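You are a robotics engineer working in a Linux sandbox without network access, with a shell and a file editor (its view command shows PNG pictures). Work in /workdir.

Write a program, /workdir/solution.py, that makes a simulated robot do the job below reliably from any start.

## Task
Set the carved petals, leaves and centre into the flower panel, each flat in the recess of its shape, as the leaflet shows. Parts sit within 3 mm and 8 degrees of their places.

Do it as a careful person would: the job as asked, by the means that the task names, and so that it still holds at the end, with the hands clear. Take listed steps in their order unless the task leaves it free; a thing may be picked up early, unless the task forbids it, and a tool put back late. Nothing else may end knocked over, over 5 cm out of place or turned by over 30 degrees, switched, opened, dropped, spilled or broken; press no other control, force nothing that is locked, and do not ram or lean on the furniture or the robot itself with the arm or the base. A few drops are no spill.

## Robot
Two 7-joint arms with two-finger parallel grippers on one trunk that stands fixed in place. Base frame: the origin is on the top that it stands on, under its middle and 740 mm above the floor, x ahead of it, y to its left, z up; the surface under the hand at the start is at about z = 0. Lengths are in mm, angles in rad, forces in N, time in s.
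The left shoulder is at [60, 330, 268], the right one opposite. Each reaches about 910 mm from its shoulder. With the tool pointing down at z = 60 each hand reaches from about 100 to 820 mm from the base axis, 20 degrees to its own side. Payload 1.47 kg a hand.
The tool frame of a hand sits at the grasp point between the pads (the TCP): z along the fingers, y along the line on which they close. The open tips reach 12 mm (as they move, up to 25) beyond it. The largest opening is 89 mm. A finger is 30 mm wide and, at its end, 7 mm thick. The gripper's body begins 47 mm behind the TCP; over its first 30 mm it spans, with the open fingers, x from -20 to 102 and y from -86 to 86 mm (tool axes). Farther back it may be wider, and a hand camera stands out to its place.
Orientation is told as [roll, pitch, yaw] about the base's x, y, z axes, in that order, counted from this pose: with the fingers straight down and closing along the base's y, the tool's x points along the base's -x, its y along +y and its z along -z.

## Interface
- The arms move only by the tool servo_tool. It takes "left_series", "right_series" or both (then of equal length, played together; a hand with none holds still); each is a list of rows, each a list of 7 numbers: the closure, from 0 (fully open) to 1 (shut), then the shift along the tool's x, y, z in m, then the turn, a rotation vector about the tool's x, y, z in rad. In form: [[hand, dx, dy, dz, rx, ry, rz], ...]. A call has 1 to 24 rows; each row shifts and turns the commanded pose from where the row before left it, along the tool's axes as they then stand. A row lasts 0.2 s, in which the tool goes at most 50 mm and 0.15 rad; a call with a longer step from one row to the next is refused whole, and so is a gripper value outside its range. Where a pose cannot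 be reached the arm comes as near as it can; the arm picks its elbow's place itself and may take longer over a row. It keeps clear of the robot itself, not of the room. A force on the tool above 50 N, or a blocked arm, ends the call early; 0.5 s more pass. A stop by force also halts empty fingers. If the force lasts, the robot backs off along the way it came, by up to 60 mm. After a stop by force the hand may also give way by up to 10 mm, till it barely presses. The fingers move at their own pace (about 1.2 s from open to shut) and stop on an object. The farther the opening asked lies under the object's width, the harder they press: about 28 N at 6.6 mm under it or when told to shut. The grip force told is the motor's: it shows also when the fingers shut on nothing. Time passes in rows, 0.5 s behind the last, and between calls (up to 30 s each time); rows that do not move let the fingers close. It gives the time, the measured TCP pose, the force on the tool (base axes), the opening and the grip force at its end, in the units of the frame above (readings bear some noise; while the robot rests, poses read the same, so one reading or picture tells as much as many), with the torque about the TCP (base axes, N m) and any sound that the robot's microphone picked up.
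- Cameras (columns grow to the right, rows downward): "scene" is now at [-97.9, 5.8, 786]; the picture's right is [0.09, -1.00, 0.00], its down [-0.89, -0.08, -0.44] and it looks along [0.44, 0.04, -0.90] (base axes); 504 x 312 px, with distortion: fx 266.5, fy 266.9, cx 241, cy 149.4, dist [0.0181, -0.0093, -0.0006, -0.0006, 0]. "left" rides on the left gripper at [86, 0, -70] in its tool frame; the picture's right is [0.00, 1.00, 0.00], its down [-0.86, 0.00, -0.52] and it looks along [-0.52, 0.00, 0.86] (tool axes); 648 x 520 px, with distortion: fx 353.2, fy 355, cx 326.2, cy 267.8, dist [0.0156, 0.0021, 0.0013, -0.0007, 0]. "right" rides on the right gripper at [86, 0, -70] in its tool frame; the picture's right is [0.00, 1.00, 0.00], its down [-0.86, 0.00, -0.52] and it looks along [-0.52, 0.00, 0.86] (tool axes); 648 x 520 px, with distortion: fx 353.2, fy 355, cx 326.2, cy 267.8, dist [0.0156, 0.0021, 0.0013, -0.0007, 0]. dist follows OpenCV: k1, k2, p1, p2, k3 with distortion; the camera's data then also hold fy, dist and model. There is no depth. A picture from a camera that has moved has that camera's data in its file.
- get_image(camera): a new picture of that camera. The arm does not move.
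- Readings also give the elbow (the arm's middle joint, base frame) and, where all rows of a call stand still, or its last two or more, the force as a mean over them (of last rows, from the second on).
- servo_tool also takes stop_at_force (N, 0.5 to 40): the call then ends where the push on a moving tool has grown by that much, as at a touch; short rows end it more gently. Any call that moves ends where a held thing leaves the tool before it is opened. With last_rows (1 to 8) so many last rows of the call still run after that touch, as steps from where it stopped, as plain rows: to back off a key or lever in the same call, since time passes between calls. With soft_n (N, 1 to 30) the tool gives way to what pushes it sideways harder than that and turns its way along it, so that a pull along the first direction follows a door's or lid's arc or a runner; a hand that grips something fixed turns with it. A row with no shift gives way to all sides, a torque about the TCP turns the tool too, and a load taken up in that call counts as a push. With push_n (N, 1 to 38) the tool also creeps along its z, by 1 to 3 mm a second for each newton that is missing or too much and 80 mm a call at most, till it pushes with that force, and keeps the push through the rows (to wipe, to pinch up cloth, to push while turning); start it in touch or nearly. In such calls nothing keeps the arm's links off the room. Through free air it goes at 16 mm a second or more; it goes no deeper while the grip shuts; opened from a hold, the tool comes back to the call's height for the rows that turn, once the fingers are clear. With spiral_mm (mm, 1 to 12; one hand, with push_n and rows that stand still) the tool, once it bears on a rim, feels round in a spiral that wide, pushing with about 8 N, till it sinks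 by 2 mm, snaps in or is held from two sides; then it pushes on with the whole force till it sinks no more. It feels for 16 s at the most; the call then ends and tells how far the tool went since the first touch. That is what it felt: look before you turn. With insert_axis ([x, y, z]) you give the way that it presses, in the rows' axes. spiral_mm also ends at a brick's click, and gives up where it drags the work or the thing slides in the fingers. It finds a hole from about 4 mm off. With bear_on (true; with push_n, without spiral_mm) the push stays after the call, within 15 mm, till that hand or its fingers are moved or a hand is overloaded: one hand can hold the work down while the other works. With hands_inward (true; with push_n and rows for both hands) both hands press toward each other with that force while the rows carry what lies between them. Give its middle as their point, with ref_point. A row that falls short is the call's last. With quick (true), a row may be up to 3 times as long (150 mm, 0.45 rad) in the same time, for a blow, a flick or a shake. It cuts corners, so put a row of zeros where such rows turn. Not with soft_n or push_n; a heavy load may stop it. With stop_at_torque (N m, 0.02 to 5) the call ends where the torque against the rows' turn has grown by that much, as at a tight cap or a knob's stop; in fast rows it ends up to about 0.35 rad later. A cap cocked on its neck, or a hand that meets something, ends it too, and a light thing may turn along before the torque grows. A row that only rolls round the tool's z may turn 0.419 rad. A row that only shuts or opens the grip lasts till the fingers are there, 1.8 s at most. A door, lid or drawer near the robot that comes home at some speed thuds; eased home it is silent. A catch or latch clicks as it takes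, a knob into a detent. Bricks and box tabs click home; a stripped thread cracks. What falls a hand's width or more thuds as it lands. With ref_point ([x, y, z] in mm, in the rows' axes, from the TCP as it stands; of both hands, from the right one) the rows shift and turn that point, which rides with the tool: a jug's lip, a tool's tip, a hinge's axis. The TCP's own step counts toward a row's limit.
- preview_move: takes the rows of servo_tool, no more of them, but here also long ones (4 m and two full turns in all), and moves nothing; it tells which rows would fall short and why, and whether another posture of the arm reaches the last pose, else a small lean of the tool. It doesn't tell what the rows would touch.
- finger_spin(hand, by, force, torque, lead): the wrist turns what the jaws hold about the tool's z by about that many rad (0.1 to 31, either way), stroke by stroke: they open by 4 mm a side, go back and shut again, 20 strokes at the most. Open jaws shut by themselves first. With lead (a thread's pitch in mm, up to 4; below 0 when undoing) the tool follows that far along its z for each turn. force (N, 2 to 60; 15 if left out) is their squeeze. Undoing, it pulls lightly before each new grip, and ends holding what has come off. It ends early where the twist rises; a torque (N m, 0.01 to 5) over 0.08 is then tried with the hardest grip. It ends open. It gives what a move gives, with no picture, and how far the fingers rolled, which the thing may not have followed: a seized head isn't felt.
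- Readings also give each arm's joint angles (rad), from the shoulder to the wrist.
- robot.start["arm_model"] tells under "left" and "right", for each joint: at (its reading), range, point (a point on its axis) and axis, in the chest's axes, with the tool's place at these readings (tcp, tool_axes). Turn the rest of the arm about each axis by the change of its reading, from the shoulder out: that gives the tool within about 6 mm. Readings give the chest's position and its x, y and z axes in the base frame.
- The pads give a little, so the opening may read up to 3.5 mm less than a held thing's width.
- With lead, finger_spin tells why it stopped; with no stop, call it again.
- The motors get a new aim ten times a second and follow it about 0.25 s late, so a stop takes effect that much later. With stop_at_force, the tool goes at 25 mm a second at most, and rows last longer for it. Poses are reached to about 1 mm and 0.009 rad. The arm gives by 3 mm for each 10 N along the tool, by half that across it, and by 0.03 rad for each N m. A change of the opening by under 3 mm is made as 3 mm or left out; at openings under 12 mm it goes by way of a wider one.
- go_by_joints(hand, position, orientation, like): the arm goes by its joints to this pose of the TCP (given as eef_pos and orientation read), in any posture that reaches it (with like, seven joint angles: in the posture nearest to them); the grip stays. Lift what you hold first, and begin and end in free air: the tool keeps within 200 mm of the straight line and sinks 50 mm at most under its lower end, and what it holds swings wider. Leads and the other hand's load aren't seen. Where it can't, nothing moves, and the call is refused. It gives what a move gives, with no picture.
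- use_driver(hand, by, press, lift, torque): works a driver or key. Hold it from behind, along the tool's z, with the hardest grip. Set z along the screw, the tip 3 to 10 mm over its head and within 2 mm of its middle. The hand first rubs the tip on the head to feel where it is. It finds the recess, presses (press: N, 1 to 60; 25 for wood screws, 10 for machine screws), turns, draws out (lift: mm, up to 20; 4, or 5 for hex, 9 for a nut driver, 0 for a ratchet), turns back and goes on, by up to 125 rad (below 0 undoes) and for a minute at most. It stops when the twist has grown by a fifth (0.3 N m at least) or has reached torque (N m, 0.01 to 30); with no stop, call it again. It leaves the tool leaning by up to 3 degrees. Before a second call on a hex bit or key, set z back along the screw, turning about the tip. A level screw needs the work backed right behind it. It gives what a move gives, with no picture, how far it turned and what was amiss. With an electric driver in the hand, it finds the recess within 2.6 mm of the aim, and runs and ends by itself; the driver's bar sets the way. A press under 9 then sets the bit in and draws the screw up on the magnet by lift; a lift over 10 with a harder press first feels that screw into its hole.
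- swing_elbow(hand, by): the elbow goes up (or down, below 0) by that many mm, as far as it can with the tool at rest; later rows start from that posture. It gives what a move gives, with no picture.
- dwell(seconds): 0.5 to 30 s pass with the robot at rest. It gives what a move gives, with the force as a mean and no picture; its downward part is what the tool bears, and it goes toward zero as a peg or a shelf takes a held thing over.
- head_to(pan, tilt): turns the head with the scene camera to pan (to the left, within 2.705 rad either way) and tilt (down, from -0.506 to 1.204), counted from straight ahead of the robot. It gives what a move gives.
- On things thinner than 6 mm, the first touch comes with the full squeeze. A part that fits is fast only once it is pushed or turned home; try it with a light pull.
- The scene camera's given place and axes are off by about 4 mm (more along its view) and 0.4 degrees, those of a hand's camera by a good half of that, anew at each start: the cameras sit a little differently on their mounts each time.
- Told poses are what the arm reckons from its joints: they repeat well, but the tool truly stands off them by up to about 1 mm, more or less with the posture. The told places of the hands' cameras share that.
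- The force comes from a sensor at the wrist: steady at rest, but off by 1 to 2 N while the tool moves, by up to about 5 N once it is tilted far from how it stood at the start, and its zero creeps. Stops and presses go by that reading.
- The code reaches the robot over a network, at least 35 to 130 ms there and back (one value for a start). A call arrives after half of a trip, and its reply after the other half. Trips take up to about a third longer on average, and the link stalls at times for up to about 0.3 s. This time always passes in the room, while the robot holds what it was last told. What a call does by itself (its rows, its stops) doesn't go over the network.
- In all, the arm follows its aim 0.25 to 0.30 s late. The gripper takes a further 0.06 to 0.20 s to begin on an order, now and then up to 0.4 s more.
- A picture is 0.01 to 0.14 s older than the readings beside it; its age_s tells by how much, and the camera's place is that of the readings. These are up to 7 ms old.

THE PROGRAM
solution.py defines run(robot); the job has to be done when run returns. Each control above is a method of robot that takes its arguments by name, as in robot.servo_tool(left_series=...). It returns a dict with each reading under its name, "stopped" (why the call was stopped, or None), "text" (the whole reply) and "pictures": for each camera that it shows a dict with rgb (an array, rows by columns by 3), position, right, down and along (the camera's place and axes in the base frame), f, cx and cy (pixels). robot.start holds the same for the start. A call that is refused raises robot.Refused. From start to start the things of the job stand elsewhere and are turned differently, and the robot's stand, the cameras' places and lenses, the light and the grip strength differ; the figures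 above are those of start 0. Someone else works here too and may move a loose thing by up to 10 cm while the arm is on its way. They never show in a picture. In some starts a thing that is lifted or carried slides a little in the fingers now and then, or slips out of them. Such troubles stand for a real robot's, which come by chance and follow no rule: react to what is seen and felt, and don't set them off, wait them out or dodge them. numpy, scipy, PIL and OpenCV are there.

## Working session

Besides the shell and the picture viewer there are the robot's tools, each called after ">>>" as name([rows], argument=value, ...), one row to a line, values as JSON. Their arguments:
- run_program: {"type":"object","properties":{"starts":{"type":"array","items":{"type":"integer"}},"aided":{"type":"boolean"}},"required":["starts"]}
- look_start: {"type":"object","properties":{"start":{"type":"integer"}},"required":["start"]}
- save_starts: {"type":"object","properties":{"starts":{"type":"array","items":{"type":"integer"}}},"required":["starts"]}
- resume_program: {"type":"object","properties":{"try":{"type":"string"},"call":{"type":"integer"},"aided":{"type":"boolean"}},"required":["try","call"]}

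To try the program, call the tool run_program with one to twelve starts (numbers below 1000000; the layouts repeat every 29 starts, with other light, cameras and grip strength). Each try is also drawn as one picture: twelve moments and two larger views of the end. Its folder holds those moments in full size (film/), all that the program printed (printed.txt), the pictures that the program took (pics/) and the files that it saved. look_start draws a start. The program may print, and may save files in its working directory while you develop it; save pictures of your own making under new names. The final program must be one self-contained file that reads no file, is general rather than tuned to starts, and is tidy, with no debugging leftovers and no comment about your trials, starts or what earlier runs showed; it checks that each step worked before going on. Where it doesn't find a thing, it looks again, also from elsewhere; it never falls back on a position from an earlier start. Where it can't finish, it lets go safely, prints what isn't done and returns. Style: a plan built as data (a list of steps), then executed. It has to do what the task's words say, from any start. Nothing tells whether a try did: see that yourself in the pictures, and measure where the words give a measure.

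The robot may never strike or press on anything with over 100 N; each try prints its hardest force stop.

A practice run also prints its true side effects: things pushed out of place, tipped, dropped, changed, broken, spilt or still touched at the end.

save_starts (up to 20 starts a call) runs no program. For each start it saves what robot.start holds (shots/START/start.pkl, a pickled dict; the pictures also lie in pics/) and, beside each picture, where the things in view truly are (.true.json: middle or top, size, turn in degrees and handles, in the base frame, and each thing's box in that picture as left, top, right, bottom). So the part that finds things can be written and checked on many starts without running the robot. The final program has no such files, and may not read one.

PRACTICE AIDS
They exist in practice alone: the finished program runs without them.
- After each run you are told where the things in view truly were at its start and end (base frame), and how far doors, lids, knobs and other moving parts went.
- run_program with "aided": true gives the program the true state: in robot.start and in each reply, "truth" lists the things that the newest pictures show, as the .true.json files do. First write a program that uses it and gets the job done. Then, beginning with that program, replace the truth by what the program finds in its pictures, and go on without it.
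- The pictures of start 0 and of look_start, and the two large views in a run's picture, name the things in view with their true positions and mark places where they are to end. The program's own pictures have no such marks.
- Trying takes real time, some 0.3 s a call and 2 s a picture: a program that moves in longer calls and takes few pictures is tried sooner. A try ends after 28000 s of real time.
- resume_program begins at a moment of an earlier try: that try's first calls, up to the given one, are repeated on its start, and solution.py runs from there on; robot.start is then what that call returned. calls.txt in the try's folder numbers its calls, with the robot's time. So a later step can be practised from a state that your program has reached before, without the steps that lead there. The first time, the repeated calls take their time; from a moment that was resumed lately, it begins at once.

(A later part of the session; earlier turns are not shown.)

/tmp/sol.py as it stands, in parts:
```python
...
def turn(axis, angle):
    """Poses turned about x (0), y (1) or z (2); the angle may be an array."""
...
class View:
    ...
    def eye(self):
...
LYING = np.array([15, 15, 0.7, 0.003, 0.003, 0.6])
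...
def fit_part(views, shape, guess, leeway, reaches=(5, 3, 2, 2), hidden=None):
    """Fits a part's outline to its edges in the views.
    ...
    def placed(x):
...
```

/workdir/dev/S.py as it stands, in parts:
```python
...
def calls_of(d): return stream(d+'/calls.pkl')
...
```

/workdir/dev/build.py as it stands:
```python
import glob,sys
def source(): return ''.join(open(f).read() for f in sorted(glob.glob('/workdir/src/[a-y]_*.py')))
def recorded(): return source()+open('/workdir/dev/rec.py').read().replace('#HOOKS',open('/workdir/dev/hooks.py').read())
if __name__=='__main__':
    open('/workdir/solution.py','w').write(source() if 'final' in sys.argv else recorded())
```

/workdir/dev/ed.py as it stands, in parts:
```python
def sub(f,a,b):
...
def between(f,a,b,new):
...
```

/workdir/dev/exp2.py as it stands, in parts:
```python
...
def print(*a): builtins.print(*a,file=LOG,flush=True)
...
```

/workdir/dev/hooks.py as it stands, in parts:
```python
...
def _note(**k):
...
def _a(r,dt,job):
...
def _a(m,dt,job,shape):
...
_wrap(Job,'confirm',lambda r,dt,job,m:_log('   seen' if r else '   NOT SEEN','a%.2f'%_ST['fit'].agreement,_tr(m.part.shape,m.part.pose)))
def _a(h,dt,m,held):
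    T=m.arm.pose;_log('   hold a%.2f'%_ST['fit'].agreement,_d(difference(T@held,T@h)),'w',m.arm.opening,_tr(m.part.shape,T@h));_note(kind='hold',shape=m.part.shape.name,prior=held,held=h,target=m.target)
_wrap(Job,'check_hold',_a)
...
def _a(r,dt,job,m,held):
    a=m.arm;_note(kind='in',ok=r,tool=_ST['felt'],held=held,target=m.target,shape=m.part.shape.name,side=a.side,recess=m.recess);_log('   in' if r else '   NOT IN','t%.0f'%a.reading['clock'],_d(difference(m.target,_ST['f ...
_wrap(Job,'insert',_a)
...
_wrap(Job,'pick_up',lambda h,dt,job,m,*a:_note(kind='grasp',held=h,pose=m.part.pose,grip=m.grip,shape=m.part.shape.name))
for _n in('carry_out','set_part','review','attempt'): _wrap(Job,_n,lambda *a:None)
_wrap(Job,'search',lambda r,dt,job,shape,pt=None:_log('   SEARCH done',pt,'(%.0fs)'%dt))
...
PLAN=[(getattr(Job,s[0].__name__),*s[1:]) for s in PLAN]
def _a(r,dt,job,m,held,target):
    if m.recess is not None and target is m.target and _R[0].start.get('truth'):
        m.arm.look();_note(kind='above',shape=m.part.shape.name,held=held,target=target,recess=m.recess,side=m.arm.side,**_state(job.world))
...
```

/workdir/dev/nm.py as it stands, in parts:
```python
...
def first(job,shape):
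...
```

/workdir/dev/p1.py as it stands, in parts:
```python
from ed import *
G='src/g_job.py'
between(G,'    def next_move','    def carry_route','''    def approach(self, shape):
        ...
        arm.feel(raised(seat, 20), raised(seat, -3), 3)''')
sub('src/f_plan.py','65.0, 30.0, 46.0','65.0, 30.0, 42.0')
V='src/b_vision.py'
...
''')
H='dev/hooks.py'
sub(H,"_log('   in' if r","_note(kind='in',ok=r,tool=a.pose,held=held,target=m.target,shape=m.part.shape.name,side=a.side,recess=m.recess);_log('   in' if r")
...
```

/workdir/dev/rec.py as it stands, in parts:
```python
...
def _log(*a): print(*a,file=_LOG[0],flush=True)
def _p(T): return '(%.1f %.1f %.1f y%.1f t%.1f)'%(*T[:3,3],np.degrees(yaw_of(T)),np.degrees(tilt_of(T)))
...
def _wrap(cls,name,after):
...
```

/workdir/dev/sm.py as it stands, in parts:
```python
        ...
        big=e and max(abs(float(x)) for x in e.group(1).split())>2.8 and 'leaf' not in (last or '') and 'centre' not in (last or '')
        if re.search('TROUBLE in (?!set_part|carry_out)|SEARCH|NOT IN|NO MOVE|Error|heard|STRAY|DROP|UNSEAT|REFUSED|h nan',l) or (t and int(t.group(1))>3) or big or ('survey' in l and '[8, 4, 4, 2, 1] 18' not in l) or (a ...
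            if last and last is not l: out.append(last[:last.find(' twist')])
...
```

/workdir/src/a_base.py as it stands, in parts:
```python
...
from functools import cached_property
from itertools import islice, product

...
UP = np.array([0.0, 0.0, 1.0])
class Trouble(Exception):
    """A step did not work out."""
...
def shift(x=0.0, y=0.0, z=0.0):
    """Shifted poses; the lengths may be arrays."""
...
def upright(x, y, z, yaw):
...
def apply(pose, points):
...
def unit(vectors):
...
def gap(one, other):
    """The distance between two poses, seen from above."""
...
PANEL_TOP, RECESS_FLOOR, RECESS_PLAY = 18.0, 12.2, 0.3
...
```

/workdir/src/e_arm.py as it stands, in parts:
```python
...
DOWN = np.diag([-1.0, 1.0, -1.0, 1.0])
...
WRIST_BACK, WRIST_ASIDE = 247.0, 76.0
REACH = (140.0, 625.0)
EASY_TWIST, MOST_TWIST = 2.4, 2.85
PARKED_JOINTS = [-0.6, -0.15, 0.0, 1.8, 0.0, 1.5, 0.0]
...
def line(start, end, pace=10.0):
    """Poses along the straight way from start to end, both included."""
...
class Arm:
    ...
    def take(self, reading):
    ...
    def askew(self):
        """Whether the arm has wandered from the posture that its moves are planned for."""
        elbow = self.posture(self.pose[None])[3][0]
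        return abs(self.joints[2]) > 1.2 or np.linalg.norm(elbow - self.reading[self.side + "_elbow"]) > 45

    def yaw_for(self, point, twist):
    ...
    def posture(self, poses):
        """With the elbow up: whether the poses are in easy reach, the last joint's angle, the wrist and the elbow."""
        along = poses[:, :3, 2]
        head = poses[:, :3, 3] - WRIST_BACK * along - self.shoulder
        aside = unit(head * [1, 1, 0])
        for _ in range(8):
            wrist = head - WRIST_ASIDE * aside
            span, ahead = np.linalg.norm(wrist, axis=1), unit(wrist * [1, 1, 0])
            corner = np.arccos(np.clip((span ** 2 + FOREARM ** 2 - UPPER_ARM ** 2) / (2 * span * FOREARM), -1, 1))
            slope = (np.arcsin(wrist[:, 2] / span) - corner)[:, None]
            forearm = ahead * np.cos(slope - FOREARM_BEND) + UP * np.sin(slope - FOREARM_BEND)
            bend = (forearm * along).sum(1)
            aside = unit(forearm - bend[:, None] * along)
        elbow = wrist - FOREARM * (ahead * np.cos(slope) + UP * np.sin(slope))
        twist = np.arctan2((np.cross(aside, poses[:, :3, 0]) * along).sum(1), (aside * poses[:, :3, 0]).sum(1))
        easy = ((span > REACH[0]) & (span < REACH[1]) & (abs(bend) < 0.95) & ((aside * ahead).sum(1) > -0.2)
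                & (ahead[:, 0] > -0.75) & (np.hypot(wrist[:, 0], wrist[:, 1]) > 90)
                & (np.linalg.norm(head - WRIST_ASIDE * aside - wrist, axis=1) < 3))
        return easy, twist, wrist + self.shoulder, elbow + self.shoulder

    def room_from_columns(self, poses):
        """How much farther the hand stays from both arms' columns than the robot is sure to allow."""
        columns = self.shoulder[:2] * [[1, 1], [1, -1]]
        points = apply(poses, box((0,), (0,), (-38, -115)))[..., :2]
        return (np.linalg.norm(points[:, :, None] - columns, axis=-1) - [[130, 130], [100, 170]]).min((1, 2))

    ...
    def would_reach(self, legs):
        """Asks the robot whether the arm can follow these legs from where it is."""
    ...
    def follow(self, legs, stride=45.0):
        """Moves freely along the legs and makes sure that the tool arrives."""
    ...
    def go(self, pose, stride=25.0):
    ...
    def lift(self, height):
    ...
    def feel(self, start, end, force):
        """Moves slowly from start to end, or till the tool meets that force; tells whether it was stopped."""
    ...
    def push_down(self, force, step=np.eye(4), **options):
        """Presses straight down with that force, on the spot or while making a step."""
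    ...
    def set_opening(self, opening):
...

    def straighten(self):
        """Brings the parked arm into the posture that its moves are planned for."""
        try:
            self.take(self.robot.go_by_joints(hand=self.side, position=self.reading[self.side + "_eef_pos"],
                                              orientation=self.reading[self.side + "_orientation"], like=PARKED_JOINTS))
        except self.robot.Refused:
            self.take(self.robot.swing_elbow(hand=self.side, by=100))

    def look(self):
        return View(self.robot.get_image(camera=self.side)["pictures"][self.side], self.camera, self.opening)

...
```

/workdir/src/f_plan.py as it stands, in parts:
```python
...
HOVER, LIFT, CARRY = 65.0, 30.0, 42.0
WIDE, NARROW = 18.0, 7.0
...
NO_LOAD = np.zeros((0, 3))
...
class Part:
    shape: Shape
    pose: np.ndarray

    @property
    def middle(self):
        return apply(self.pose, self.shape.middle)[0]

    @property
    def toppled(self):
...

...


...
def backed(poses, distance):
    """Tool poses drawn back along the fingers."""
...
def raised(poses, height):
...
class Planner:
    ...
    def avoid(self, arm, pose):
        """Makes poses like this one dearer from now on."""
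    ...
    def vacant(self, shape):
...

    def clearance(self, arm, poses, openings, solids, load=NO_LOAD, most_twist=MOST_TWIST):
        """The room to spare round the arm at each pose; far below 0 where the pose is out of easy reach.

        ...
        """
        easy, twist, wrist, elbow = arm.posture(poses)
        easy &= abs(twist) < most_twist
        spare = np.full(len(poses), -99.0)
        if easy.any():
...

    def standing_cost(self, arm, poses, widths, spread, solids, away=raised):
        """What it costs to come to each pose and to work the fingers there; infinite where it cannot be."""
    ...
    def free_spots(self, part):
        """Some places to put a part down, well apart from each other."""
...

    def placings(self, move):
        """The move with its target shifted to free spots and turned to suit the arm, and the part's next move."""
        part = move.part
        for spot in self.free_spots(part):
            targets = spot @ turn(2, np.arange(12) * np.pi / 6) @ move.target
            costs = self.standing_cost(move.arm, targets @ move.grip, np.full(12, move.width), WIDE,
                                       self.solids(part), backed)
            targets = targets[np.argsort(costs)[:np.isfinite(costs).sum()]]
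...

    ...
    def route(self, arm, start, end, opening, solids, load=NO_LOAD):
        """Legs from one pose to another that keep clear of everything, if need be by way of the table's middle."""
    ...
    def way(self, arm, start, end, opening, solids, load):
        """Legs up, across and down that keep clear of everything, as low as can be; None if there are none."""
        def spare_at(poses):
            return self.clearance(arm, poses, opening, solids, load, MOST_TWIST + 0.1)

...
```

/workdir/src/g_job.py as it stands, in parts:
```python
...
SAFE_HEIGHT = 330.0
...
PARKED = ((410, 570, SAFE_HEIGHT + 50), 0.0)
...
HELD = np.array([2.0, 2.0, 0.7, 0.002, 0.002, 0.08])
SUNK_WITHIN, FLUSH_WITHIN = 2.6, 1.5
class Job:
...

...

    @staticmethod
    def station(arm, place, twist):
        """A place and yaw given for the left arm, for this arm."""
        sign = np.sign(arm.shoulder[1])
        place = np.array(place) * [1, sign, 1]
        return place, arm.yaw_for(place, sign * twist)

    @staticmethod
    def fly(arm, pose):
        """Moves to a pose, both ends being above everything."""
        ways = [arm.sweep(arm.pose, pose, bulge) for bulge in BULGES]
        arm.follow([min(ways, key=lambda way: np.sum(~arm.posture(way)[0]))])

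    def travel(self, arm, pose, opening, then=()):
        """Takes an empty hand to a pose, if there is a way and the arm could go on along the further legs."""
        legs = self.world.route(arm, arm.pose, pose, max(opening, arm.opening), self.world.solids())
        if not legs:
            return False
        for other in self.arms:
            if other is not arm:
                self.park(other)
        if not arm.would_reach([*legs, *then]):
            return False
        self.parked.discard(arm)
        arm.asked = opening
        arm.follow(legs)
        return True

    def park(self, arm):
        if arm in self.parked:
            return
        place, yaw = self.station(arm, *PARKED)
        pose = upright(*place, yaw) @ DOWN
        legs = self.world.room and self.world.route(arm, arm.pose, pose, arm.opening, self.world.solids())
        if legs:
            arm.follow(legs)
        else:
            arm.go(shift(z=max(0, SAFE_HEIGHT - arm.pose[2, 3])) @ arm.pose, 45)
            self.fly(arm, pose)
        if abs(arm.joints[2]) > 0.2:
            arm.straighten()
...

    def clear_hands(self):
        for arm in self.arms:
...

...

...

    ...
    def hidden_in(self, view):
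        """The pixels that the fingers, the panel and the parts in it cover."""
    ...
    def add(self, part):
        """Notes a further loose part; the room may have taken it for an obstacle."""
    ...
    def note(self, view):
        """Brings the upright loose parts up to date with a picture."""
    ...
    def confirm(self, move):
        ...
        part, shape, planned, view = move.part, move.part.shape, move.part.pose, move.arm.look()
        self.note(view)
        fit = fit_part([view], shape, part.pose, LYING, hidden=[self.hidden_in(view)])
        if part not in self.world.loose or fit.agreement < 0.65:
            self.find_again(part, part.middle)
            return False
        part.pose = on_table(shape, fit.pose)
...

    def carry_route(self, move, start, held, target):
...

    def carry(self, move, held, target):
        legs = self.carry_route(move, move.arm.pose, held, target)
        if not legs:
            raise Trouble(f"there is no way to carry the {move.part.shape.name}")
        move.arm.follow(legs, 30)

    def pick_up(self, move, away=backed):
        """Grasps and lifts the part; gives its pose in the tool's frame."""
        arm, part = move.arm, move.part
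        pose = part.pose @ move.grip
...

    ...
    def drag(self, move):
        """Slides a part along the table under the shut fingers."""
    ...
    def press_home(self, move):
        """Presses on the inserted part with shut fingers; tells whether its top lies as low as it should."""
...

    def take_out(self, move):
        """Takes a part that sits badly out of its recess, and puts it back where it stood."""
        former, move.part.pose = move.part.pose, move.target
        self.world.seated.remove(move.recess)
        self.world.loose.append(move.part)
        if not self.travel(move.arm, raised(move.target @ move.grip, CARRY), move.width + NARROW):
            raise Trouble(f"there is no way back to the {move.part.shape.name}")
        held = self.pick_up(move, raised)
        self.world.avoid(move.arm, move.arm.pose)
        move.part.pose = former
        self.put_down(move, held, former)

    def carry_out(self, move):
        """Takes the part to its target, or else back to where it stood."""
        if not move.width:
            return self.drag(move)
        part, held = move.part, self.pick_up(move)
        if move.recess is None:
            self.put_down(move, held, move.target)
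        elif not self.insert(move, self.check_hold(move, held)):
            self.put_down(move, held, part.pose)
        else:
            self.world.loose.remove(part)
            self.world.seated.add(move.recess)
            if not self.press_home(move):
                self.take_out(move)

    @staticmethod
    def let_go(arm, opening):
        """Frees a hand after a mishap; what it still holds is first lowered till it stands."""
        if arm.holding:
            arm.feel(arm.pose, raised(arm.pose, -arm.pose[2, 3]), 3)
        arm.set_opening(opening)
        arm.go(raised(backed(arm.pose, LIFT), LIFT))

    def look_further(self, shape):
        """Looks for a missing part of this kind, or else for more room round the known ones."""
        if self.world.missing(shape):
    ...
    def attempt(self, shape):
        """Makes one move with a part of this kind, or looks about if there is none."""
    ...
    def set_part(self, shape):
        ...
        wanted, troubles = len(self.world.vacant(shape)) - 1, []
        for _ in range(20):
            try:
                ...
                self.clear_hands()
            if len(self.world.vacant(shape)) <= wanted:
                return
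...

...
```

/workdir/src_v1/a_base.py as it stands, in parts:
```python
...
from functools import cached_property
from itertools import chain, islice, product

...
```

```bash
cd /workdir/dev; for s in 66 67; do grep -n "out of reach" -B3 -A6 ../runs/026_start$s/log.txt | cut -c1-260; echo; done; grep -h "out of reach" ../runs/02[3-5]*/log.txt | cut -c1-240
```

```text
42-   press round petal h -0.4 truth-est [ 0.4 -0.1 -0.5] yaw 0.5 tilt 0
43-#235 t406 MOVE right round petal (85.1 -237.3 0.0 y114.2 t0.0) -> 7 w26.2 o44 lean [  0. -35.]/-35 twist 0.05 j3 0.29 (2s)
44-   seen a1.00 truth-est [-0.1 -0.8 -0.3] yaw -3.7 tilt 0
45:  #238 t409  ["right hand out of reach, approached as far as the arm can: row 4 (row 4: the arm would meet the robot's body; short by 3.0 mm and 0.0 rad)"]
46-  #238 TROUBLE in feel a pose was out of the right hand's reach
47-  #238 TROUBLE in pick_up a pose was out of the right hand's reach
48-  #238 TROUBLE in carry_out a pose was out of the right hand's reach
49-  #243 PREVIEW left hand would fall short: row 23, 24 (row 23: the arm would meet the robot's body; short by 10.0 mm and 0.0 rad; no clear posture reaches the last pose from here; it does with the tool turned by [-0.401, -0.332, 0.035] rad about
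50-  #250 PREVIEW left hand would fall short: row 22, 24 (row 22: the arm would meet the other arm; short by 13.0 mm and 0.07 rad; no clear posture reaches the last pose from here; it does with the tool turned by [-0.419, -0.297, 0.017] rad about t
51-  #257 PREVIEW left hand would fall short: row 6 (row 6: the arm would meet the other arm; short by 8.0 mm and 0.087 rad; another posture of the arm reaches the last pose)

44-   press round petal h -0.5 truth-est [-0.4  0.  -0.5] yaw -2.5 tilt 0
45-#225 t382 MOVE right round petal (166.0 -272.8 0.0 y-174.7 t0.0) -> (435.0 120.0 0.0 y-84.7 t0.0) w23.1 o41 lean [ -0. -28.]/-28 twist -0.11 j3 0.28 (4s)
46-   seen a0.87 truth-est [-1.2 -0.2 -0.3] yaw 0.1 tilt 0
47:  #231 t392  ['right hand out of reach, approached as far as the arm can: row 13 (row 13: the arm would meet the other arm; short by 7.0 mm and 0.017 rad)']
48-  #231 TROUBLE in carry a pose was out of the right hand's reach
49-  #231 TROUBLE in carry_out a pose was out of the right hand's reach
50:  #234 t397  ['right hand out of reach, approached as far as the arm can: row 2 (row 2: the arm would meet the other arm; short by 18.0 mm and 0.0 rad)']
51-  #234 TROUBLE in attempt a pose was out of the right hand's reach
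52-#238 t408 MOVE right round petal (166.2 -271.8 0.0 y-176.1 t0.0) -> (435.0 120.0 0.0 y-56.1 t0.0) w23.0 o41 lean [ -0. -28.]/-28 twist 0.02 j3 0.38 (3s)
53-   STRAY 3 [156.  64.  10.] (154.1 64.8 0.6 y-122.3 t0.6) q 0.97 truth-est [-1.   0.3 -0.9] yaw 0.3 true 0
54-   SEARCH done [ 166.18 -271.75   18.  ] (38s)
55-   NOT SEEN a0.36 truth-est [126.8 108.8  11.7] yaw 17.1 tilt 0
56-#292 t508 MOVE right round petal (154.0 64.7 0.0 y-122.3 t0.0) -> (435.0 120.0 0.0 y-137.3 t0.0) w23.0 o41 lean [0. 0.]/0 twist 0.10 j3 1.45 (4s)
```

```bash
cd /workdir/dev; cp -r ../src ../src_v2; cat > e_.py <<'E'
from ed import *
# --- arm: graded reach
sub('src/e_arm.py','''        """With the elbow up: whether the poses are in easy reach, the last joint's angle, the wrist and the elbow."""
''','''        """With the elbow up: the poses' ease, the last joint's angle, the wrist and the elbow.

        The ease is over 0 within easy reach, and over -1 where the arm still gets there.
        """
''')
between('src/e_arm.py','        easy = ((span > REACH[0])','    def room_from_columns','''        ease = np.min([(span - REACH[0]) / 10, (REACH[1] - span) / 10, (0.95 - abs(bend)) / 0.015,
                       (MOST_TWIST - abs(twist)) / 0.1, ((aside * ahead).sum(1) + 0.2) / 0.05,
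                       (ahead[:, 0] + 0.75) / 0.03, (np.hypot(wrist[:, 0], wrist[:, 1]) - 90) / 5,
                       3 - np.linalg.norm(head - WRIST_ASIDE * aside - wrist, axis=1)], 0)
        return ease, twist, wrist + self.shoulder, elbow + self.shoulder

''')
sub('src/e_arm.py','''        elbow = self.posture(self.pose[None])[3][0]
        return abs(self.joints[2]) > 1.2 or np.linalg.norm(elbow - self.reading[self.side + "_elbow"]) > 45
''','''        ease, _, _, elbow = self.posture(self.pose[None])
        return ease[0] < -1 or abs(self.joints[2]) > 1.2 or np.linalg.norm(elbow - self.reading[self.side + "_elbow"]) > 45
''')
between('src/e_arm.py','    def straighten(self):','    def look(self):','''    def straighten(self, pose):
        """Goes by the joints to a pose in free air, in the posture that the arm's moves are planned for."""
        angles = Rotation.from_matrix((pose @ DOWN)[:3, :3]).as_euler("xyz")
        try:
            self.take(self.robot.go_by_joints(hand=self.side, position=pose[:3, 3].tolist(),
                                              orientation=angles.tolist(), like=PARKED_JOINTS))
        except self.robot.Refused:
            self.take(self.robot.swing_elbow(hand=self.side, by=100))

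''')
sub('src/f_plan.py','''load=NO_LOAD, most_twist=MOST_TWIST):''','''load=NO_LOAD, least_ease=0):''')
sub('src/f_plan.py','''        easy, twist, wrist, elbow = arm.posture(poses)
        easy &= abs(twist) < most_twist
''','''        ease, _, wrist, elbow = arm.posture(poses)
        easy = ease > least_ease
''')
sub('src/f_plan.py','''load, MOST_TWIST + 0.1)''','''load, least_ease=-1)''')
sub('src/g_job.py','np.sum(~arm.posture(way)[0]))])','np.sum(arm.posture(way)[0] < 0))])')
between('src/g_job.py','    def park(self, arm):','    def clear_hands','''    def withdraw(self, arm):
        """Raises a hand above everything as far as it will go, if need be toward its shoulder or away from it."""
        rise = SAFE_HEIGHT - arm.pose[2, 3]
        if rise > 5 and self.world.room:
            inward, solids = unit((arm.shoulder - arm.pose[:3, 3]) * [1, 1, 0]), self.world.solids()
            ways = [line(arm.pose, shift(*inward * step + UP * rise) @ arm.pose) for step in (0, 60, -60, 130, -130, 210)]
            with suppress(Trouble):
                arm.follow([min(ways, key=lambda way: np.mean(self.world.clearance(arm, way, arm.opening, solids) < 0))])

    def park(self, arm):
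        if arm in self.parked:
            return
        place, yaw = self.station(arm, *PARKED)
        pose = upright(*place, yaw) @ DOWN
        legs = self.world.room and self.world.route(arm, arm.pose, pose, arm.opening, self.world.solids())
        if legs and arm.would_reach(legs):
            with suppress(Trouble):
                arm.follow(legs)
        if gap(arm.pose, pose) > 12 or arm.pose[2, 3] < SAFE_HEIGHT:
            self.withdraw(arm)
            if arm.pose[2, 3] < SAFE_HEIGHT - 20:
                raise Trouble(f"the {arm.side} hand cannot be raised")
            with suppress(Trouble):
                self.fly(arm, pose)
        if gap(arm.pose, pose) > 12 or abs(arm.joints[2]) > 0.2:
            arm.straighten(pose)
        self.parked.add(arm)

''')
# --- confirm: the known pose wins a draw
between('src/g_job.py','        self.note(view)\n        fit = fit_part','        if part not in self.world.loose or fit','''        self.note(view)
        # Where its telling end is hidden, a part seems to fit in any turn; so what is known goes first.
        fit, fresh = (fit_part([view], shape, pose, LYING, hidden=[self.hidden_in(view)]) for pose in (planned, part.pose))
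        fit = fresh if fresh.agreement > fit.agreement + 0.03 else fit
''')
# --- carrying
between('src/g_job.py','    def carry(self, move, held, target):','    def pick_up','''    def carry(self, move, held, target):
        """Takes the held part to above its target, if there is a way."""
        legs = self.carry_route(move, move.arm.pose, held, target)
        if not legs or not move.arm.would_reach(legs):
            return False
        move.arm.follow(legs, 30)
        return True

''')
between('src/g_job.py','    @staticmethod\n    def check_hold','    @staticmethod\n    def touch','''    @staticmethod
    def check_hold(move, held):
        """The held part's pose in the tool's frame, and whether the hand's camera clearly shows it so."""
        view = move.arm.look()
        expected = view.tool @ held
        fit = fit_part([view], move.part.shape, expected, HELD, (6, 4, 3, 2, 2))
        if fit.agreement < 0.58:
            return held, False
        return np.linalg.inv(view.tool) @ raised(fit.pose, expected[2, 3] - fit.pose[2, 3]), True

    def put_down(self, move, held, target):
        """Puts the held part on the table and takes the hand away, if there is a way."""
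        arm, part, pose = move.arm, move.part, target @ np.linalg.inv(held)
        if not self.carry(move, held, target):
            return False
        arm.go(raised(pose, 14))
        arm.feel(raised(pose, 14), raised(pose, -4), 3)
        arm.set_opening(move.opening if target is part.pose else move.width + WIDE)
        part.pose, part.shifted = target, True
        arm.go(backed(arm.pose, HOVER))
        return True

    def set_aside(self, move, held):
        """Puts the held part down in the open, where it can be seen well, or else back where it stood."""
        rest = move.part.pose @ np.eye(4)
        rest[:2, 3] = 0
        spots = (placed.target for placed in islice(self.world.placings(move._replace(target=rest)), 4))
        if not any(self.put_down(move, held, target) for target in chain(spots, [move.part.pose])):
            raise Trouble(f"there is no way to put the {move.part.shape.name} down")

    def insert(self, move, held):
        """Lowers the held part into its recess, feeling for it if need be; tells whether it sank in."""
        arm, seat = move.arm, move.target @ np.linalg.inv(held)
        if not self.carry(move, held, move.target):
            self.world.avoid(arm, seat)
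            return False
        arm.go(raised(seat, 20))
        arm.feel(raised(seat, 20), raised(seat, -3), 3)
        for enough, options in ((FLUSH_WITHIN, {}), (SUNK_WITHIN, {"spiral_mm": 3})):
            if arm.pose[2, 3] - seat[2, 3] > enough:
                arm.push_down(6, **options)
        if arm.pose[2, 3] - seat[2, 3] > SUNK_WITHIN:
            self.world.avoid(arm, seat)
            arm.lift(CARRY - PANEL_TOP)
            return False
        arm.set_opening(move.width + NARROW)
        self.world.loose.remove(move.part)
        self.world.seated.add(move.recess)
        arm.lift(CARRY)
        return True

''')
between('src/g_job.py','    def take_out(self, move):','    @staticmethod\n    def let_go','''    def take_out(self, move):
        """Takes a part that sits badly out of its recess, and sets it aside."""
        former, move.part.pose = move.part.pose, move.target
        self.world.seated.remove(move.recess)
        self.world.loose.append(move.part)
        if not self.travel(move.arm, raised(move.target @ move.grip, CARRY), move.width + NARROW):
            raise Trouble(f"there is no way back to the {move.part.shape.name}")
        held = self.pick_up(move, raised)
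        self.world.avoid(move.arm, move.target @ move.grip)
        move.part.pose = former
        self.set_aside(move, held)

    def deliver(self, move, held):
        """Takes the held part to its target; tells whether it did."""
        if move.recess is None:
            return self.put_down(move, held, move.target)
        held, clear = self.check_hold(move, held)
        return (clear or move.part.shifted) and self.insert(move, held)

    def carry_out(self, move):
        """Takes the part to its target, or else sets it aside."""
        if not move.width:
            return self.drag(move)
        held = self.pick_up(move)
        try:
            delivered = self.deliver(move, held)
        except Trouble:
            if not move.arm.holding:
                raise
            delivered = False
            self.world.avoid(move.arm, move.part.pose @ move.grip)
        if not delivered:
            self.set_aside(move, held)
        elif move.recess is not None and not self.press_home(move):
            self.take_out(move)

''')
sub('src/g_job.py','''        arm.set_opening(opening)
        arm.go(raised(backed(arm.pose, LIFT), LIFT))
''','''        arm.set_opening(opening)
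        with suppress(Trouble):
            arm.go(raised(backed(arm.pose, LIFT), LIFT))
''')
between('src/g_job.py','        for _ in range(20):','            if len(self.world.vacant(shape)) <= wanted','''        for _ in range(24):
            try:
                self.attempt(shape)
            except Trouble as trouble:
                troubles.append(trouble)
                if len(troubles) == 5:
                    raise
                with suppress(Trouble):
                    self.clear_hands()
''')
sub('src/f_plan.py','''    pose: np.ndarray

    @property
    def middle(self):
        return apply(self.pose''','''    pose: np.ndarray
    shifted: bool = False

    @property
    def middle(self):
        return apply(self.pose''')
sub('src/a_base.py','import islice, product','import chain, islice, product')
E
python e_.py; grep -n "def attempt" -A24 ../src/g_job.py
```

```text
451:    def attempt(self, shape):
452-        """Makes one move with a part of this kind, or looks about if there is none."""
453-        move = self.approach(shape)
454-        if move is None:
455-            return self.look_further(shape)
456-        # After a rough move, the part has to be looked at anew.
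457-        rough = move.part.toppled or not move.width
458-        if rough or self.confirm(move):
459-            try:
460-                self.carry_out(move)
461-            except Trouble:
462-                point = (move.arm.pose @ np.linalg.inv(move.grip))[:3, 3]
463-                self.world.avoid(move.arm, move.arm.pose)
464-                self.let_go(move.arm, move.opening)
465-                self.find_again(move.part, point)
466-            else:
467-                if rough:
468-                    self.find_again(move.part, move.part.middle)
469-
470-    def set_part(self, shape):
471-        """Sets one part of this kind."""
472-        wanted, troubles = len(self.world.vacant(shape)) - 1, []
473-        for _ in range(24):
474-            try:
475-                self.attempt(shape)
```

```bash
cd /workdir/dev; cat > e_.py <<'E'
from ed import *
between('src/f_plan.py','    def placings(self, move):','            costs = self.standing_cost(move.arm, targets','''    def placings(self, move):
        """The move with its target shifted to free spots and turned to suit the arm, and the part's next move."""
        part, points = move.part, apply(move.target, move.part.shape.points)
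        rest = shift(*-points.mean(0)[:2], -points[:, 2].min()) @ move.target
        for spot in self.free_spots(part):
            targets = spot @ turn(2, np.arange(12) * np.pi / 6) @ rest
''')
between('src/g_job.py','        rest = move.part.pose @ np.eye(4)','        if not any(self.put_down','''        spots = (placed.target for placed in islice(self.world.placings(move), 4))
''')
between('src/g_job.py','    def pick_up(self, move, away=backed):','    @staticmethod\n    def check_hold','''    @staticmethod
    def check_width(move):
        if abs(move.arm.opening - move.width + 0.5) > (7 if move.part.toppled else 3.5):
            raise Trouble(f"the fingers do not hold the {move.part.shape.name} as they should")

    def pick_up(self, move, away=backed):
        """Grasps and lifts the part; gives its pose in the tool's frame."""
        arm, part = move.arm, move.part
        pose = part.pose @ move.grip
        arm.go(away(pose, 24))
        if arm.feel(away(pose, 24), pose, 6):
            raise Trouble(f"the fingers met something beside a {part.shape.name}")
        arm.set_opening(move.width - 12)
        self.check_width(move)
        held = np.linalg.inv(arm.pose) @ part.pose
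        held[1, 3] = np.linalg.inv(move.grip)[1, 3]
        arm.go(away(arm.pose, LIFT))
        self.check_width(move)
        return held

''')
s=open('hooks.py').read()
s=s[:s.index("def _a(r,dt,job,m,held,target):")]
s=s.replace('''def _a(h,dt,m,held):
    T=m.arm.pose;''','''def _a(h,dt,m,held):
    h=h[0];T=m.arm.pose;''')
s=s.replace("for _n in('carry_out',","""_wrap(Job,'set_aside',lambda r,dt,job,m,h:_log('   SET ASIDE',_p(m.part.pose),'(%.0fs)'%dt))
_wrap(Job,'withdraw',lambda r,dt,job,a:_log('   WITHDRAW',a.side,_p(a.pose)) if job.world.room else 0)
_wrap(Job,'carry',lambda r,dt,*a:r or _log('   NO CARRY'))
for _n in('deliver','park','carry_out',""")
s=s.replace("    a=m.arm;_note(kind='in'","    if not _ST.get('end') is not None and not r: return _log('   NOT IN')\n    a=m.arm;_note(kind='in'")
open('hooks.py','w').write(s)
s=open('sm.py').read().replace("'TROUBLE in (?!set_part|carry_out)|","'TROUBLE in (?!set_part|carry_out|deliver)|ASIDE|WITHDRAW|NO CARRY|");open('sm.py','w').write(s)
E
python e_.py; export OMP_NUM_THREADS=1 OPENBLAS_NUM_THREADS=1; cat > t_.py <<'E'
from S import *
for d in sorted(glob.glob('/workdir/runs/02[3-6]*')):
    C=calls_of(d)
    for n,(name,k,r) in enumerate(C):
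        if name=='servo_tool' and r['stopped'] and 'left the tool' in r['stopped']:
            h='left' if 'left_series' in k else 'right';print(d[14:],n,'asked %.1f'%((1-k[h+'_series'][0][0])*88.8),r[h+'_gripper_width'],r[h+'_grasp_force'],r[h+'_eef_pos'])
E
python t_.py; cat drop.py x.py sd.sh
```

```text
023_start12 643 asked 44.9 46.0 1.2 [369.1, 233.0, 29.7]
023_start12 762 asked 20.2 20.0 0.1 [138.0, 19.9, 65.0]
023_start13 70 asked 11.1 10.8 0.1 [336.8, -21.7, 79.0]
024_start42 109 asked 14.5 14.5 0.1 [359.1, -42.5, 74.0]
024_start43 442 asked 24.2 24.4 0.1 [334.5, -132.5, 67.1]
024_start45 460 asked 20.2 20.3 0.1 [466.0, 164.0, 77.7]
024_start45 554 asked 54.7 54.8 0.1 [449.2, -358.6, 26.7]
025_start47 434 asked 20.2 20.3 0.1 [277.9, 147.9, 70.2]
025_start54 112 asked 14.5 13.9 0.1 [250.6, -59.5, 80.1]
025_start54 332 asked 11.1 10.9 0.1 [425.3, -318.1, 72.1]
025_start54 397 asked 20.2 20.5 0.0 [273.6, 70.2, 71.1]
025_start56 138 asked 14.5 14.4 0.0 [314.6, -112.9, 79.1]
025_start56 405 asked 20.2 19.9 0.1 [280.8, 25.1, 77.8]
025_start58 321 asked 20.2 19.9 0.0 [305.7, 246.2, 66.8]
025_start60 241 asked 11.1 11.2 0.1 [355.5, -128.8, 73.0]
026_start62 252 asked 20.2 19.9 0.1 [426.8, 451.2, 62.6]
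026_start63 93 asked 14.5 14.8 0.0 [339.8, -80.2, 80.1]
026_start65 114 asked 14.5 14.0 0.1 [289.5, -42.4, 74.7]
026_start66 480 asked 20.3 20.5 0.1 [235.9, 307.8, 79.2]
026_start66 509 asked 20.3 20.0 0.0 [251.2, 246.9, 62.7]
# survey, then for each kind: pick, tilt, drop somewhere, and let the program recover and set it
def _run(robot):
    job=Job(robot);job.raise_hands();job.survey();w=job.world
    rng=np.random.default_rng(int(abs(robot.start['left_eef_pos'][0])*10)+SEED)
    carry=job.carry;todo=[]
    def bad_carry(move,held,target):
        if not todo or move.recess is None or target is not move.target: return carry(move,held,target)
        todo.pop();arm=move.arm;legs=job.carry_route(move,arm.pose,held,target);path=np.concatenate(legs)
        k=int(len(path)*(rng.uniform(.75,1) if rng.random()<.5 else rng.uniform(0.05,.75)));arm.follow([path[:max(k,2)]],30)
        if rng.random()<TILT:
            T=raised(arm.pose@shift(z=20)@turn(1,-rng.uniform(.9,1.15)-0*split_turn(arm.pose)[1][1])@shift(z=-20),rng.uniform(15,40))
            if w.clearance(arm,line(arm.pose,T),move.width,w.solids(move.part))[2:].min()>2 and arm.would_reach([line(arm.pose,T)]): arm.go(T)
        _log('   DROP',_p(arm.pose@held));arm.set_opening(move.width+30)
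        raise Trouble('dropped on purpose')
    job.carry=bad_carry
    try:
        for i,r in enumerate(RECESSES):
            if i in SKIP: continue
            todo[:]=[1] if i in DROPS else []
            job.set_part(r.shape)
        if not SKIP: job.review()
    except Trouble as t: job.give_up(t)
    job.clear_hands()
SEED=0;TILT=.8;SKIP=();DROPS=(1,3,5,7,8,10,12,15,16,18)
# python x.py snippet.py : solution.py = source + recorder + snippet (defines _run(robot))
import sys,build
open('/workdir/solution.py','w').write(build.recorded()+'\n'+open(sys.argv[1]).read())
python sm.py $1 400 | grep -v "dropped on purpose\|SEARCH done\|in attempt\|DROP\|MOVE.*-> [0-9]" | sed -E 's/truth-est//; s/ petal//; s/\[[ 0-9.-]*\] \(/(/; s/\.[0-9]([ )])/\1/g; s/ +/ /g; s/\[[^]]*\] yaw [^ ]* //' | cut -c1-${3:-120} | head -${2:-100}
```

```bash
cd /workdir/dev; python build.py; python -c "import ast;ast.parse(open('/workdir/solution.py').read())"
```

```text
(no output)
```

>>> run_program(starts=[61,68,67,66,69,70], aided=true)

```text
start 61: the program ran to its end; ended at 922 s after 571 calls; force stops 0; side effects: none; picture: runs/027_start61/film.png
truly, at the start (base frame, mm): round petal middle [301.0, -366.0, 10.0], turned -34.0 degrees; round petal middle [459.0, -164.0, 10.0], turned 82.0 degrees; round petal middle [447.0, -44.0, 10.0], turned 13.0 degrees; round petal middle [357.0, -350.0, 10.0], turned 53.0 degrees; round petal middle [228.0, -355.0, 10.0], turned 114.0 degrees; round petal middle [138.0, -99.0, 10.0], turned 109.0 degrees; round petal middle [533.0, -387.0, 10.0], turned 129.0 degrees; round petal middle [568.0, -312.0, 10.0], turned 31.0 degrees; long petal middle [205.0, 344.0, 8.0], turned -151.0 degrees; long petal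 middle [297.0, 262.0, 8.0], turned 120.0 degrees; long petal middle [401.0, 323.0, 8.0], turned 25.0 degrees; long petal middle [484.0, 291.0, 8.0], turned -154.0 degrees; short petal middle [159.0, 249.0, 8.0], turned -153.0 degrees; short petal middle [430.0, 439.0, 8.0], turned 26.0 degrees; short petal middle [170.0, 89.0, 8.0], turned 45.0 degrees; short petal middle [291.0, 430.0, 8.0], turned 128.0 degrees
truly, at the end (base frame, mm): round petal middle [337.0, -81.0, 22.0], turned -71.0 degrees; round petal middle [337.0, -19.0, 22.0], turned 70.0 degrees; round petal middle [355.0, -37.0, 22.0], turned 22.0 degrees; round petal middle [294.0, -63.0, 22.0], turned -157.0 degrees; round petal middle [355.0, -63.0, 22.0], turned -23.0 degrees; round petal middle [294.0, -37.0, 22.0], turned 157.0 degrees; round petal middle [311.0, -81.0, 22.0], turned -113.0 degrees; round petal middle [312.0, -19.0, 22.0], turned 112.0 degrees; long petal middle [274.0, -100.0, 20.0], turned -135.0 degrees; long petal middle [274.0, 0.0, 20.0], turned 135.0 degrees; long petal middle [374.0, -100.0, 20.0], turned -45.0 degrees; long petal middle [375.0, 1.0, 20.0], turned 45.0 degrees; short petal middle [388.0, -50.0, 20.0], turned -1.0 degrees; short petal middle [324.0, -114.0, 20.0], turned -89.0 degrees; short petal middle [324.0, 14.0, 20.0], turned 91.0 degrees; short petal middle [260.0, -50.0, 20.0], turned -180.0 degrees

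start 68: the program ran to its end; ended at 869 s after 582 calls; force stops 0; side effects: none; picture: runs/027_start68/film.png
truly, at the start (base frame, mm): round petal middle [289.0, -340.0, 10.0], turned 97.0 degrees; round petal middle [386.0, -280.0, 10.0], turned -78.0 degrees; round petal middle [186.0, -372.0, 10.0], turned 0.0 degrees; round petal middle [424.0, -14.0, 10.0], turned 26.0 degrees; round petal middle [496.0, -263.0, 10.0], turned 110.0 degrees; round petal middle [381.0, -377.0, 10.0], turned 180.0 degrees; round petal middle [165.0, -88.0, 10.0], turned 171.0 degrees; round petal middle [226.0, -288.0, 10.0], turned 25.0 degrees; long petal middle [280.0, 305.0, 8.0], turned 165.0 degrees; long petal middle [330.0, 438.0, 8.0], turned 17.0 degrees; long petal middle [442.0, 311.0, 8.0], turned -156.0 degrees; long petal middle [429.0, 234.0, 8.0], turned -68.0 degrees; short petal middle [87.0, 50.0, 8.0], turned 128.0 degrees; short petal middle [404.0, 437.0, 8.0], turned 98.0 degrees; short petal middle [198.0, 345.0, 8.0], turned 23.0 degrees; short petal middle [517.0, 343.0, 8.0], turned -36.0 degrees
truly, at the end (base frame, mm): round petal middle [243.0, 13.0, 22.0], turned 156.0 degrees; round petal middle [287.0, -31.0, 22.0], turned -68.0 degrees; round petal middle [305.0, -12.0, 22.0], turned -23.0 degrees; round petal middle [286.0, 31.0, 22.0], turned 68.0 degrees; round petal middle [244.0, -12.0, 22.0], turned -158.0 degrees; round petal middle [261.0, -31.0, 22.0], turned -114.0 degrees; round petal middle [305.0, 13.0, 22.0], turned 22.0 degrees; round petal middle [261.0, 31.0, 22.0], turned 111.0 degrees; long petal middle [324.0, 51.0, 20.0], turned 45.0 degrees; long petal middle [325.0, -50.0, 20.0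], turned -45.0 degrees; long petal middle [223.0, 50.0, 20.0], turned 135.0 degrees; long petal middle [224.0, -50.0, 20.0], turned -135.0 degrees; short petal middle [274.0, 64.0, 20.0], turned 90.0 degrees; short petal middle [339.0, 0.0, 20.0], turned 0.0 degrees; short petal middle [210.0, 0.0, 20.0], turned -179.0 degrees; short petal middle [274.0, -64.0, 20.0], turned -90.0 degrees

start 67: the program ran to its end; ended at 1186 s after 748 calls; force stops 0; side effects: none; picture: runs/027_start67/film.png
truly, at the start (base frame, mm): round petal middle [186.0, -351.0, 10.0], turned 46.0 degrees; round petal middle [435.0, -420.0, 10.0], turned 42.0 degrees; round petal middle [422.0, -512.0, 10.0], turned 130.0 degrees; round petal middle [449.0, -227.0, 10.0], turned 28.0 degrees; round petal middle [165.0, -272.0, 10.0], turned -176.0 degrees; round petal middle [291.0, -475.0, 10.0], turned 78.0 degrees; round petal middle [559.0, -407.0, 10.0], turned 67.0 degrees; round petal middle [492.0, -490.0, 10.0], turned -70.0 degrees; long petal middle [548.0, 101.0, 8.0], turned 172.0 degrees; long petal middle [323.0, 71.0, 8.0], turned 54.0 degrees; short petal middle [419.0, 290.0, 8.0], turned 106.0 degrees; short petal middle [550.0, 250.0, 8.0], turned -172.0 degrees; carved leaf middle [472.0, 6.0, 8.0], turned 149.0 degrees; carved leaf middle [484.0, -346.0, 8.0], turned -11.0 degrees; flower centre middle [348.0, -422.0, 16.0], turned -56.0 degrees; flower panel leaflet middle [633.0, -150.0, 133.0], turned -90.0 degrees
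truly, at the end (base frame, mm): round petal middle [355.0, -163.0, 22.0], turned -26.0 degrees; round petal middle [355.0, -137.0, 22.0], turned 27.0 degrees; round petal middle [311.0, -119.0, 22.0], turned 109.0 degrees; round petal middle [311.0, -180.0, 22.0], turned -112.0 degrees; round petal middle [337.0, -180.0, 22.0], turned -65.0 degrees; round petal middle [337.0, -119.0, 22.0], turned 70.0 degrees; round petal middle [293.0, -163.0, 22.0], turned -157.0 degrees; long petal middle [274.0, -200.0, 20.0], turned -135.0 degrees; long petal middle [374.0, -200.0, 20.0], turned -44.0 degrees; long petal middle [274.0, -100.0, 20.0], turned 135.0 degrees; long petal middle [374.0, -99.0, 20.0], turned 45.0 degrees; short petal middle [388.0, -150.0, 20.0], turned 1.0 degrees; short petal middle [324.0, -85.0, 20.0], turned 90.0 degrees; short petal middle [260.0, -149.0, 20.0], turned -180.0 degrees; short petal middle [324.0, -213.0, 20.0], turned -90.0 degrees; carved leaf middle [312.0, -17.0, 20.0], turned 114.0 degrees

start 66: the program ran to its end; ended at 1137 s after 672 calls; force stops 0; side effects: none; picture: runs/027_start66/film.png
truly, at the start (base frame, mm): round petal middle [302.0, -365.0, 10.0], turned -175.0 degrees; round petal middle [209.0, -235.0, 10.0], turned -109.0 degrees; round petal middle [549.0, -361.0, 10.0], turned -43.0 degrees; round petal middle [479.0, -348.0, 10.0], turned -33.0 degrees; round petal middle [305.0, -316.0, 10.0], turned -53.0 degrees; round petal middle [424.0, -286.0, 10.0], turned -110.0 degrees; round petal middle [238.0, -356.0, 10.0], turned 16.0 degrees; round petal middle [86.0, -237.0, 10.0], turned 114.0 degrees; long petal middle [457.0, 125.0, 8.0], turned 172.0 degrees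; long petal middle [387.0, 224.0, 8.0], turned -171.0 degrees; long petal middle [424.0, 318.0, 8.0], turned 62.0 degrees; long petal middle [579.0, 339.0, 8.0], turned 43.0 degrees; short petal middle [231.0, 270.0, 8.0], turned 116.0 degrees; short petal middle [138.0, 157.0, 8.0], turned 142.0 degrees; short petal middle [231.0, 363.0, 8.0], turned 105.0 degrees; short petal middle [567.0, 216.0, 8.0], turned -9.0 degrees
truly, at the end (base frame, mm): round petal middle [293.0, -37.0, 22.0], turned 156.0 degrees; round petal middle [355.0, -63.0, 22.0], turned -22.0 degrees; round petal middle [293.0, -62.0, 22.0], turned -159.0 degrees; round petal middle [337.0, -19.0, 22.0], turned 67.0 degrees; round petal middle [311.0, -19.0, 22.0], turned 116.0 degrees; round petal middle [354.0, -37.0, 22.0], turned 24.0 degrees; round petal middle [311.0, -80.0, 22.0], turned -117.0 degrees; round petal middle [337.0, -80.0, 22.0], turned -67.0 degrees; long petal middle [374.0, 1.0, 20.0], turned 45.0 degrees; long petal middle [274.0, 1.0, 20.0], turned 136.0 degrees; long petal middle [273.0, -101.0, 20.0], turned -135.0 degrees; long petal middle [374.0, -100.0, 20.0], turned -45.0 degrees; short petal middle [324.0, 15.0, 20.0], turned 90.0 degrees; short petal middle [388.0, -49.0, 20.0], turned 0.0 degrees; short petal middle [260.0, -50.0, 20.0], turned 179.0 degrees; short petal middle [324.0, -114.0, 20.0], turned -89.0 degrees

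start 69: the program ran to its end; ended at 900 s after 597 calls; force stops 0; side effects: none; picture: runs/027_start69/film.png
truly, at the start (base frame, mm): round petal middle [427.0, -298.0, 10.0], turned -142.0 degrees; round petal middle [261.0, -436.0, 10.0], turned 40.0 degrees; round petal middle [66.0, -440.0, 10.0], turned 137.0 degrees; round petal middle [433.0, -134.0, 10.0], turned -118.0 degrees; round petal middle [335.0, -540.0, 10.0], turned 164.0 degrees; round petal middle [309.0, -490.0, 10.0], turned -162.0 degrees; round petal middle [163.0, -583.0, 10.0], turned -101.0 degrees; round petal middle [414.0, -533.0, 10.0], turned 94.0 degrees; long petal middle [106.0, 168.0, 8.0], turned -103.0 degrees; long petal middle [531.0, 192.0, 8.0], turned -64.0 degrees; long petal middle [31.0, -127.0, 8.0], turned 137.0 degrees; long petal middle [448.0, 127.0, 8.0], turned -27.0 degrees; short petal middle [180.0, 257.0, 8.0], turned 104.0 degrees; short petal middle [349.0, 167.0, 8.0], turned 23.0 degrees; short petal middle [267.0, 36.0, 8.0], turned 12.0 degrees; short petal middle [91.0, 52.0, 8.0], turned 133.0 degrees
truly, at the end (base frame, mm): round petal middle [243.0, -213.0, 22.0], turned -157.0 degrees; round petal middle [243.0, -187.0, 22.0], turned 153.0 degrees; round petal middle [261.0, -231.0, 22.0], turned -110.0 degrees; round petal middle [287.0, -231.0, 22.0], turned -68.0 degrees; round petal middle [305.0, -212.0, 22.0], turned -22.0 degrees; round petal middle [304.0, -187.0, 22.0], turned 22.0 degrees; long petal middle [224.0, -150.0, 20.0], turned 136.0 degrees; long petal middle [324.0, -250.0, 20.0], turned -45.0 degrees; long petal middle [224.0, -250.0, 20.0], turned -135.0 degrees; long petal middle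 [324.0, -150.0, 20.0], turned 45.0 degrees; short petal middle [274.0, -264.0, 20.0], turned -90.0 degrees; short petal middle [338.0, -199.0, 20.0], turned 0.0 degrees; short petal middle [210.0, -200.0, 20.0], turned -179.0 degrees; carved leaf middle [286.0, -334.0, 20.0], turned -65.0 degrees; flower centre middle [274.0, -199.0, 28.0], turned 107.0 degrees; carving jig leaflet middle [457.0, 680.0, 133.0], turned -90.0 degrees

start 70: the program ran to its end; ended at 796 s after 558 calls; force stops 0; side effects: none; picture: runs/027_start70/film.png
truly, at the start (base frame, mm): round petal middle [302.0, -338.0, 10.0], turned -71.0 degrees; round petal middle [480.0, -153.0, 10.0], turned -178.0 degrees; round petal middle [190.0, 1.0, 10.0], turned 62.0 degrees; round petal middle [324.0, -198.0, 10.0], turned -108.0 degrees; round petal middle [432.0, -320.0, 10.0], turned -26.0 degrees; round petal middle [155.0, -158.0, 10.0], turned -92.0 degrees; round petal middle [180.0, -97.0, 10.0], turned -95.0 degrees; round petal middle [597.0, -341.0, 10.0], turned -135.0 degrees; long petal middle [619.0, 400.0, 8.0], turned 31.0 degrees; long petal middle [486.0, 357.0, 8.0], turned 9.0 degrees; long petal middle [271.0, 278.0, 8.0], turned 151.0 degrees; short petal middle [86.0, 192.0, 8.0], turned -173.0 degrees; short petal middle [359.0, 385.0, 8.0], turned -16.0 degrees; short petal middle [492.0, 256.0, 8.0], turned -79.0 degrees; short petal middle [162.0, 98.0, 8.0], turned -145.0 degrees; carved leaf middle [376.0, 260.0, 8.0], turned -98.0 degrees
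truly, at the end (base frame, mm): round petal middle [355.0, 13.0, 22.0], turned 25.0 degrees; round petal middle [336.0, 31.0, 22.0], turned 68.0 degrees; round petal middle [311.0, 31.0, 22.0], turned 112.0 degrees; round petal middle [355.0, -13.0, 22.0], turned -19.0 degrees; round petal middle [311.0, -31.0, 22.0], turned -112.0 degrees; round petal middle [294.0, -13.0, 22.0], turned -156.0 degrees; round petal middle [293.0, 13.0, 22.0], turned 157.0 degrees; round petal middle [337.0, -31.0, 22.0], turned -67.0 degrees; long petal middle [375.0, -50.0, 20.0], turned -45.0 degrees; long petal middle [273.0, -51.0, 20.0], turned -135.0 degrees; long petal middle [274.0, 50.0, 20.0], turned 135.0 degrees; long petal middle [374.0, 50.0, 20.0], turned 46.0 degrees; short petal middle [324.0, 64.0, 20.0], turned 90.0 degrees; short petal middle [324.0, -64.0, 20.0], turned -90.0 degrees; short petal middle [260.0, 0.0, 20.0], turned 179.0 degrees; short petal middle [388.0, 0.0, 20.0], turned 0.0 degrees
```

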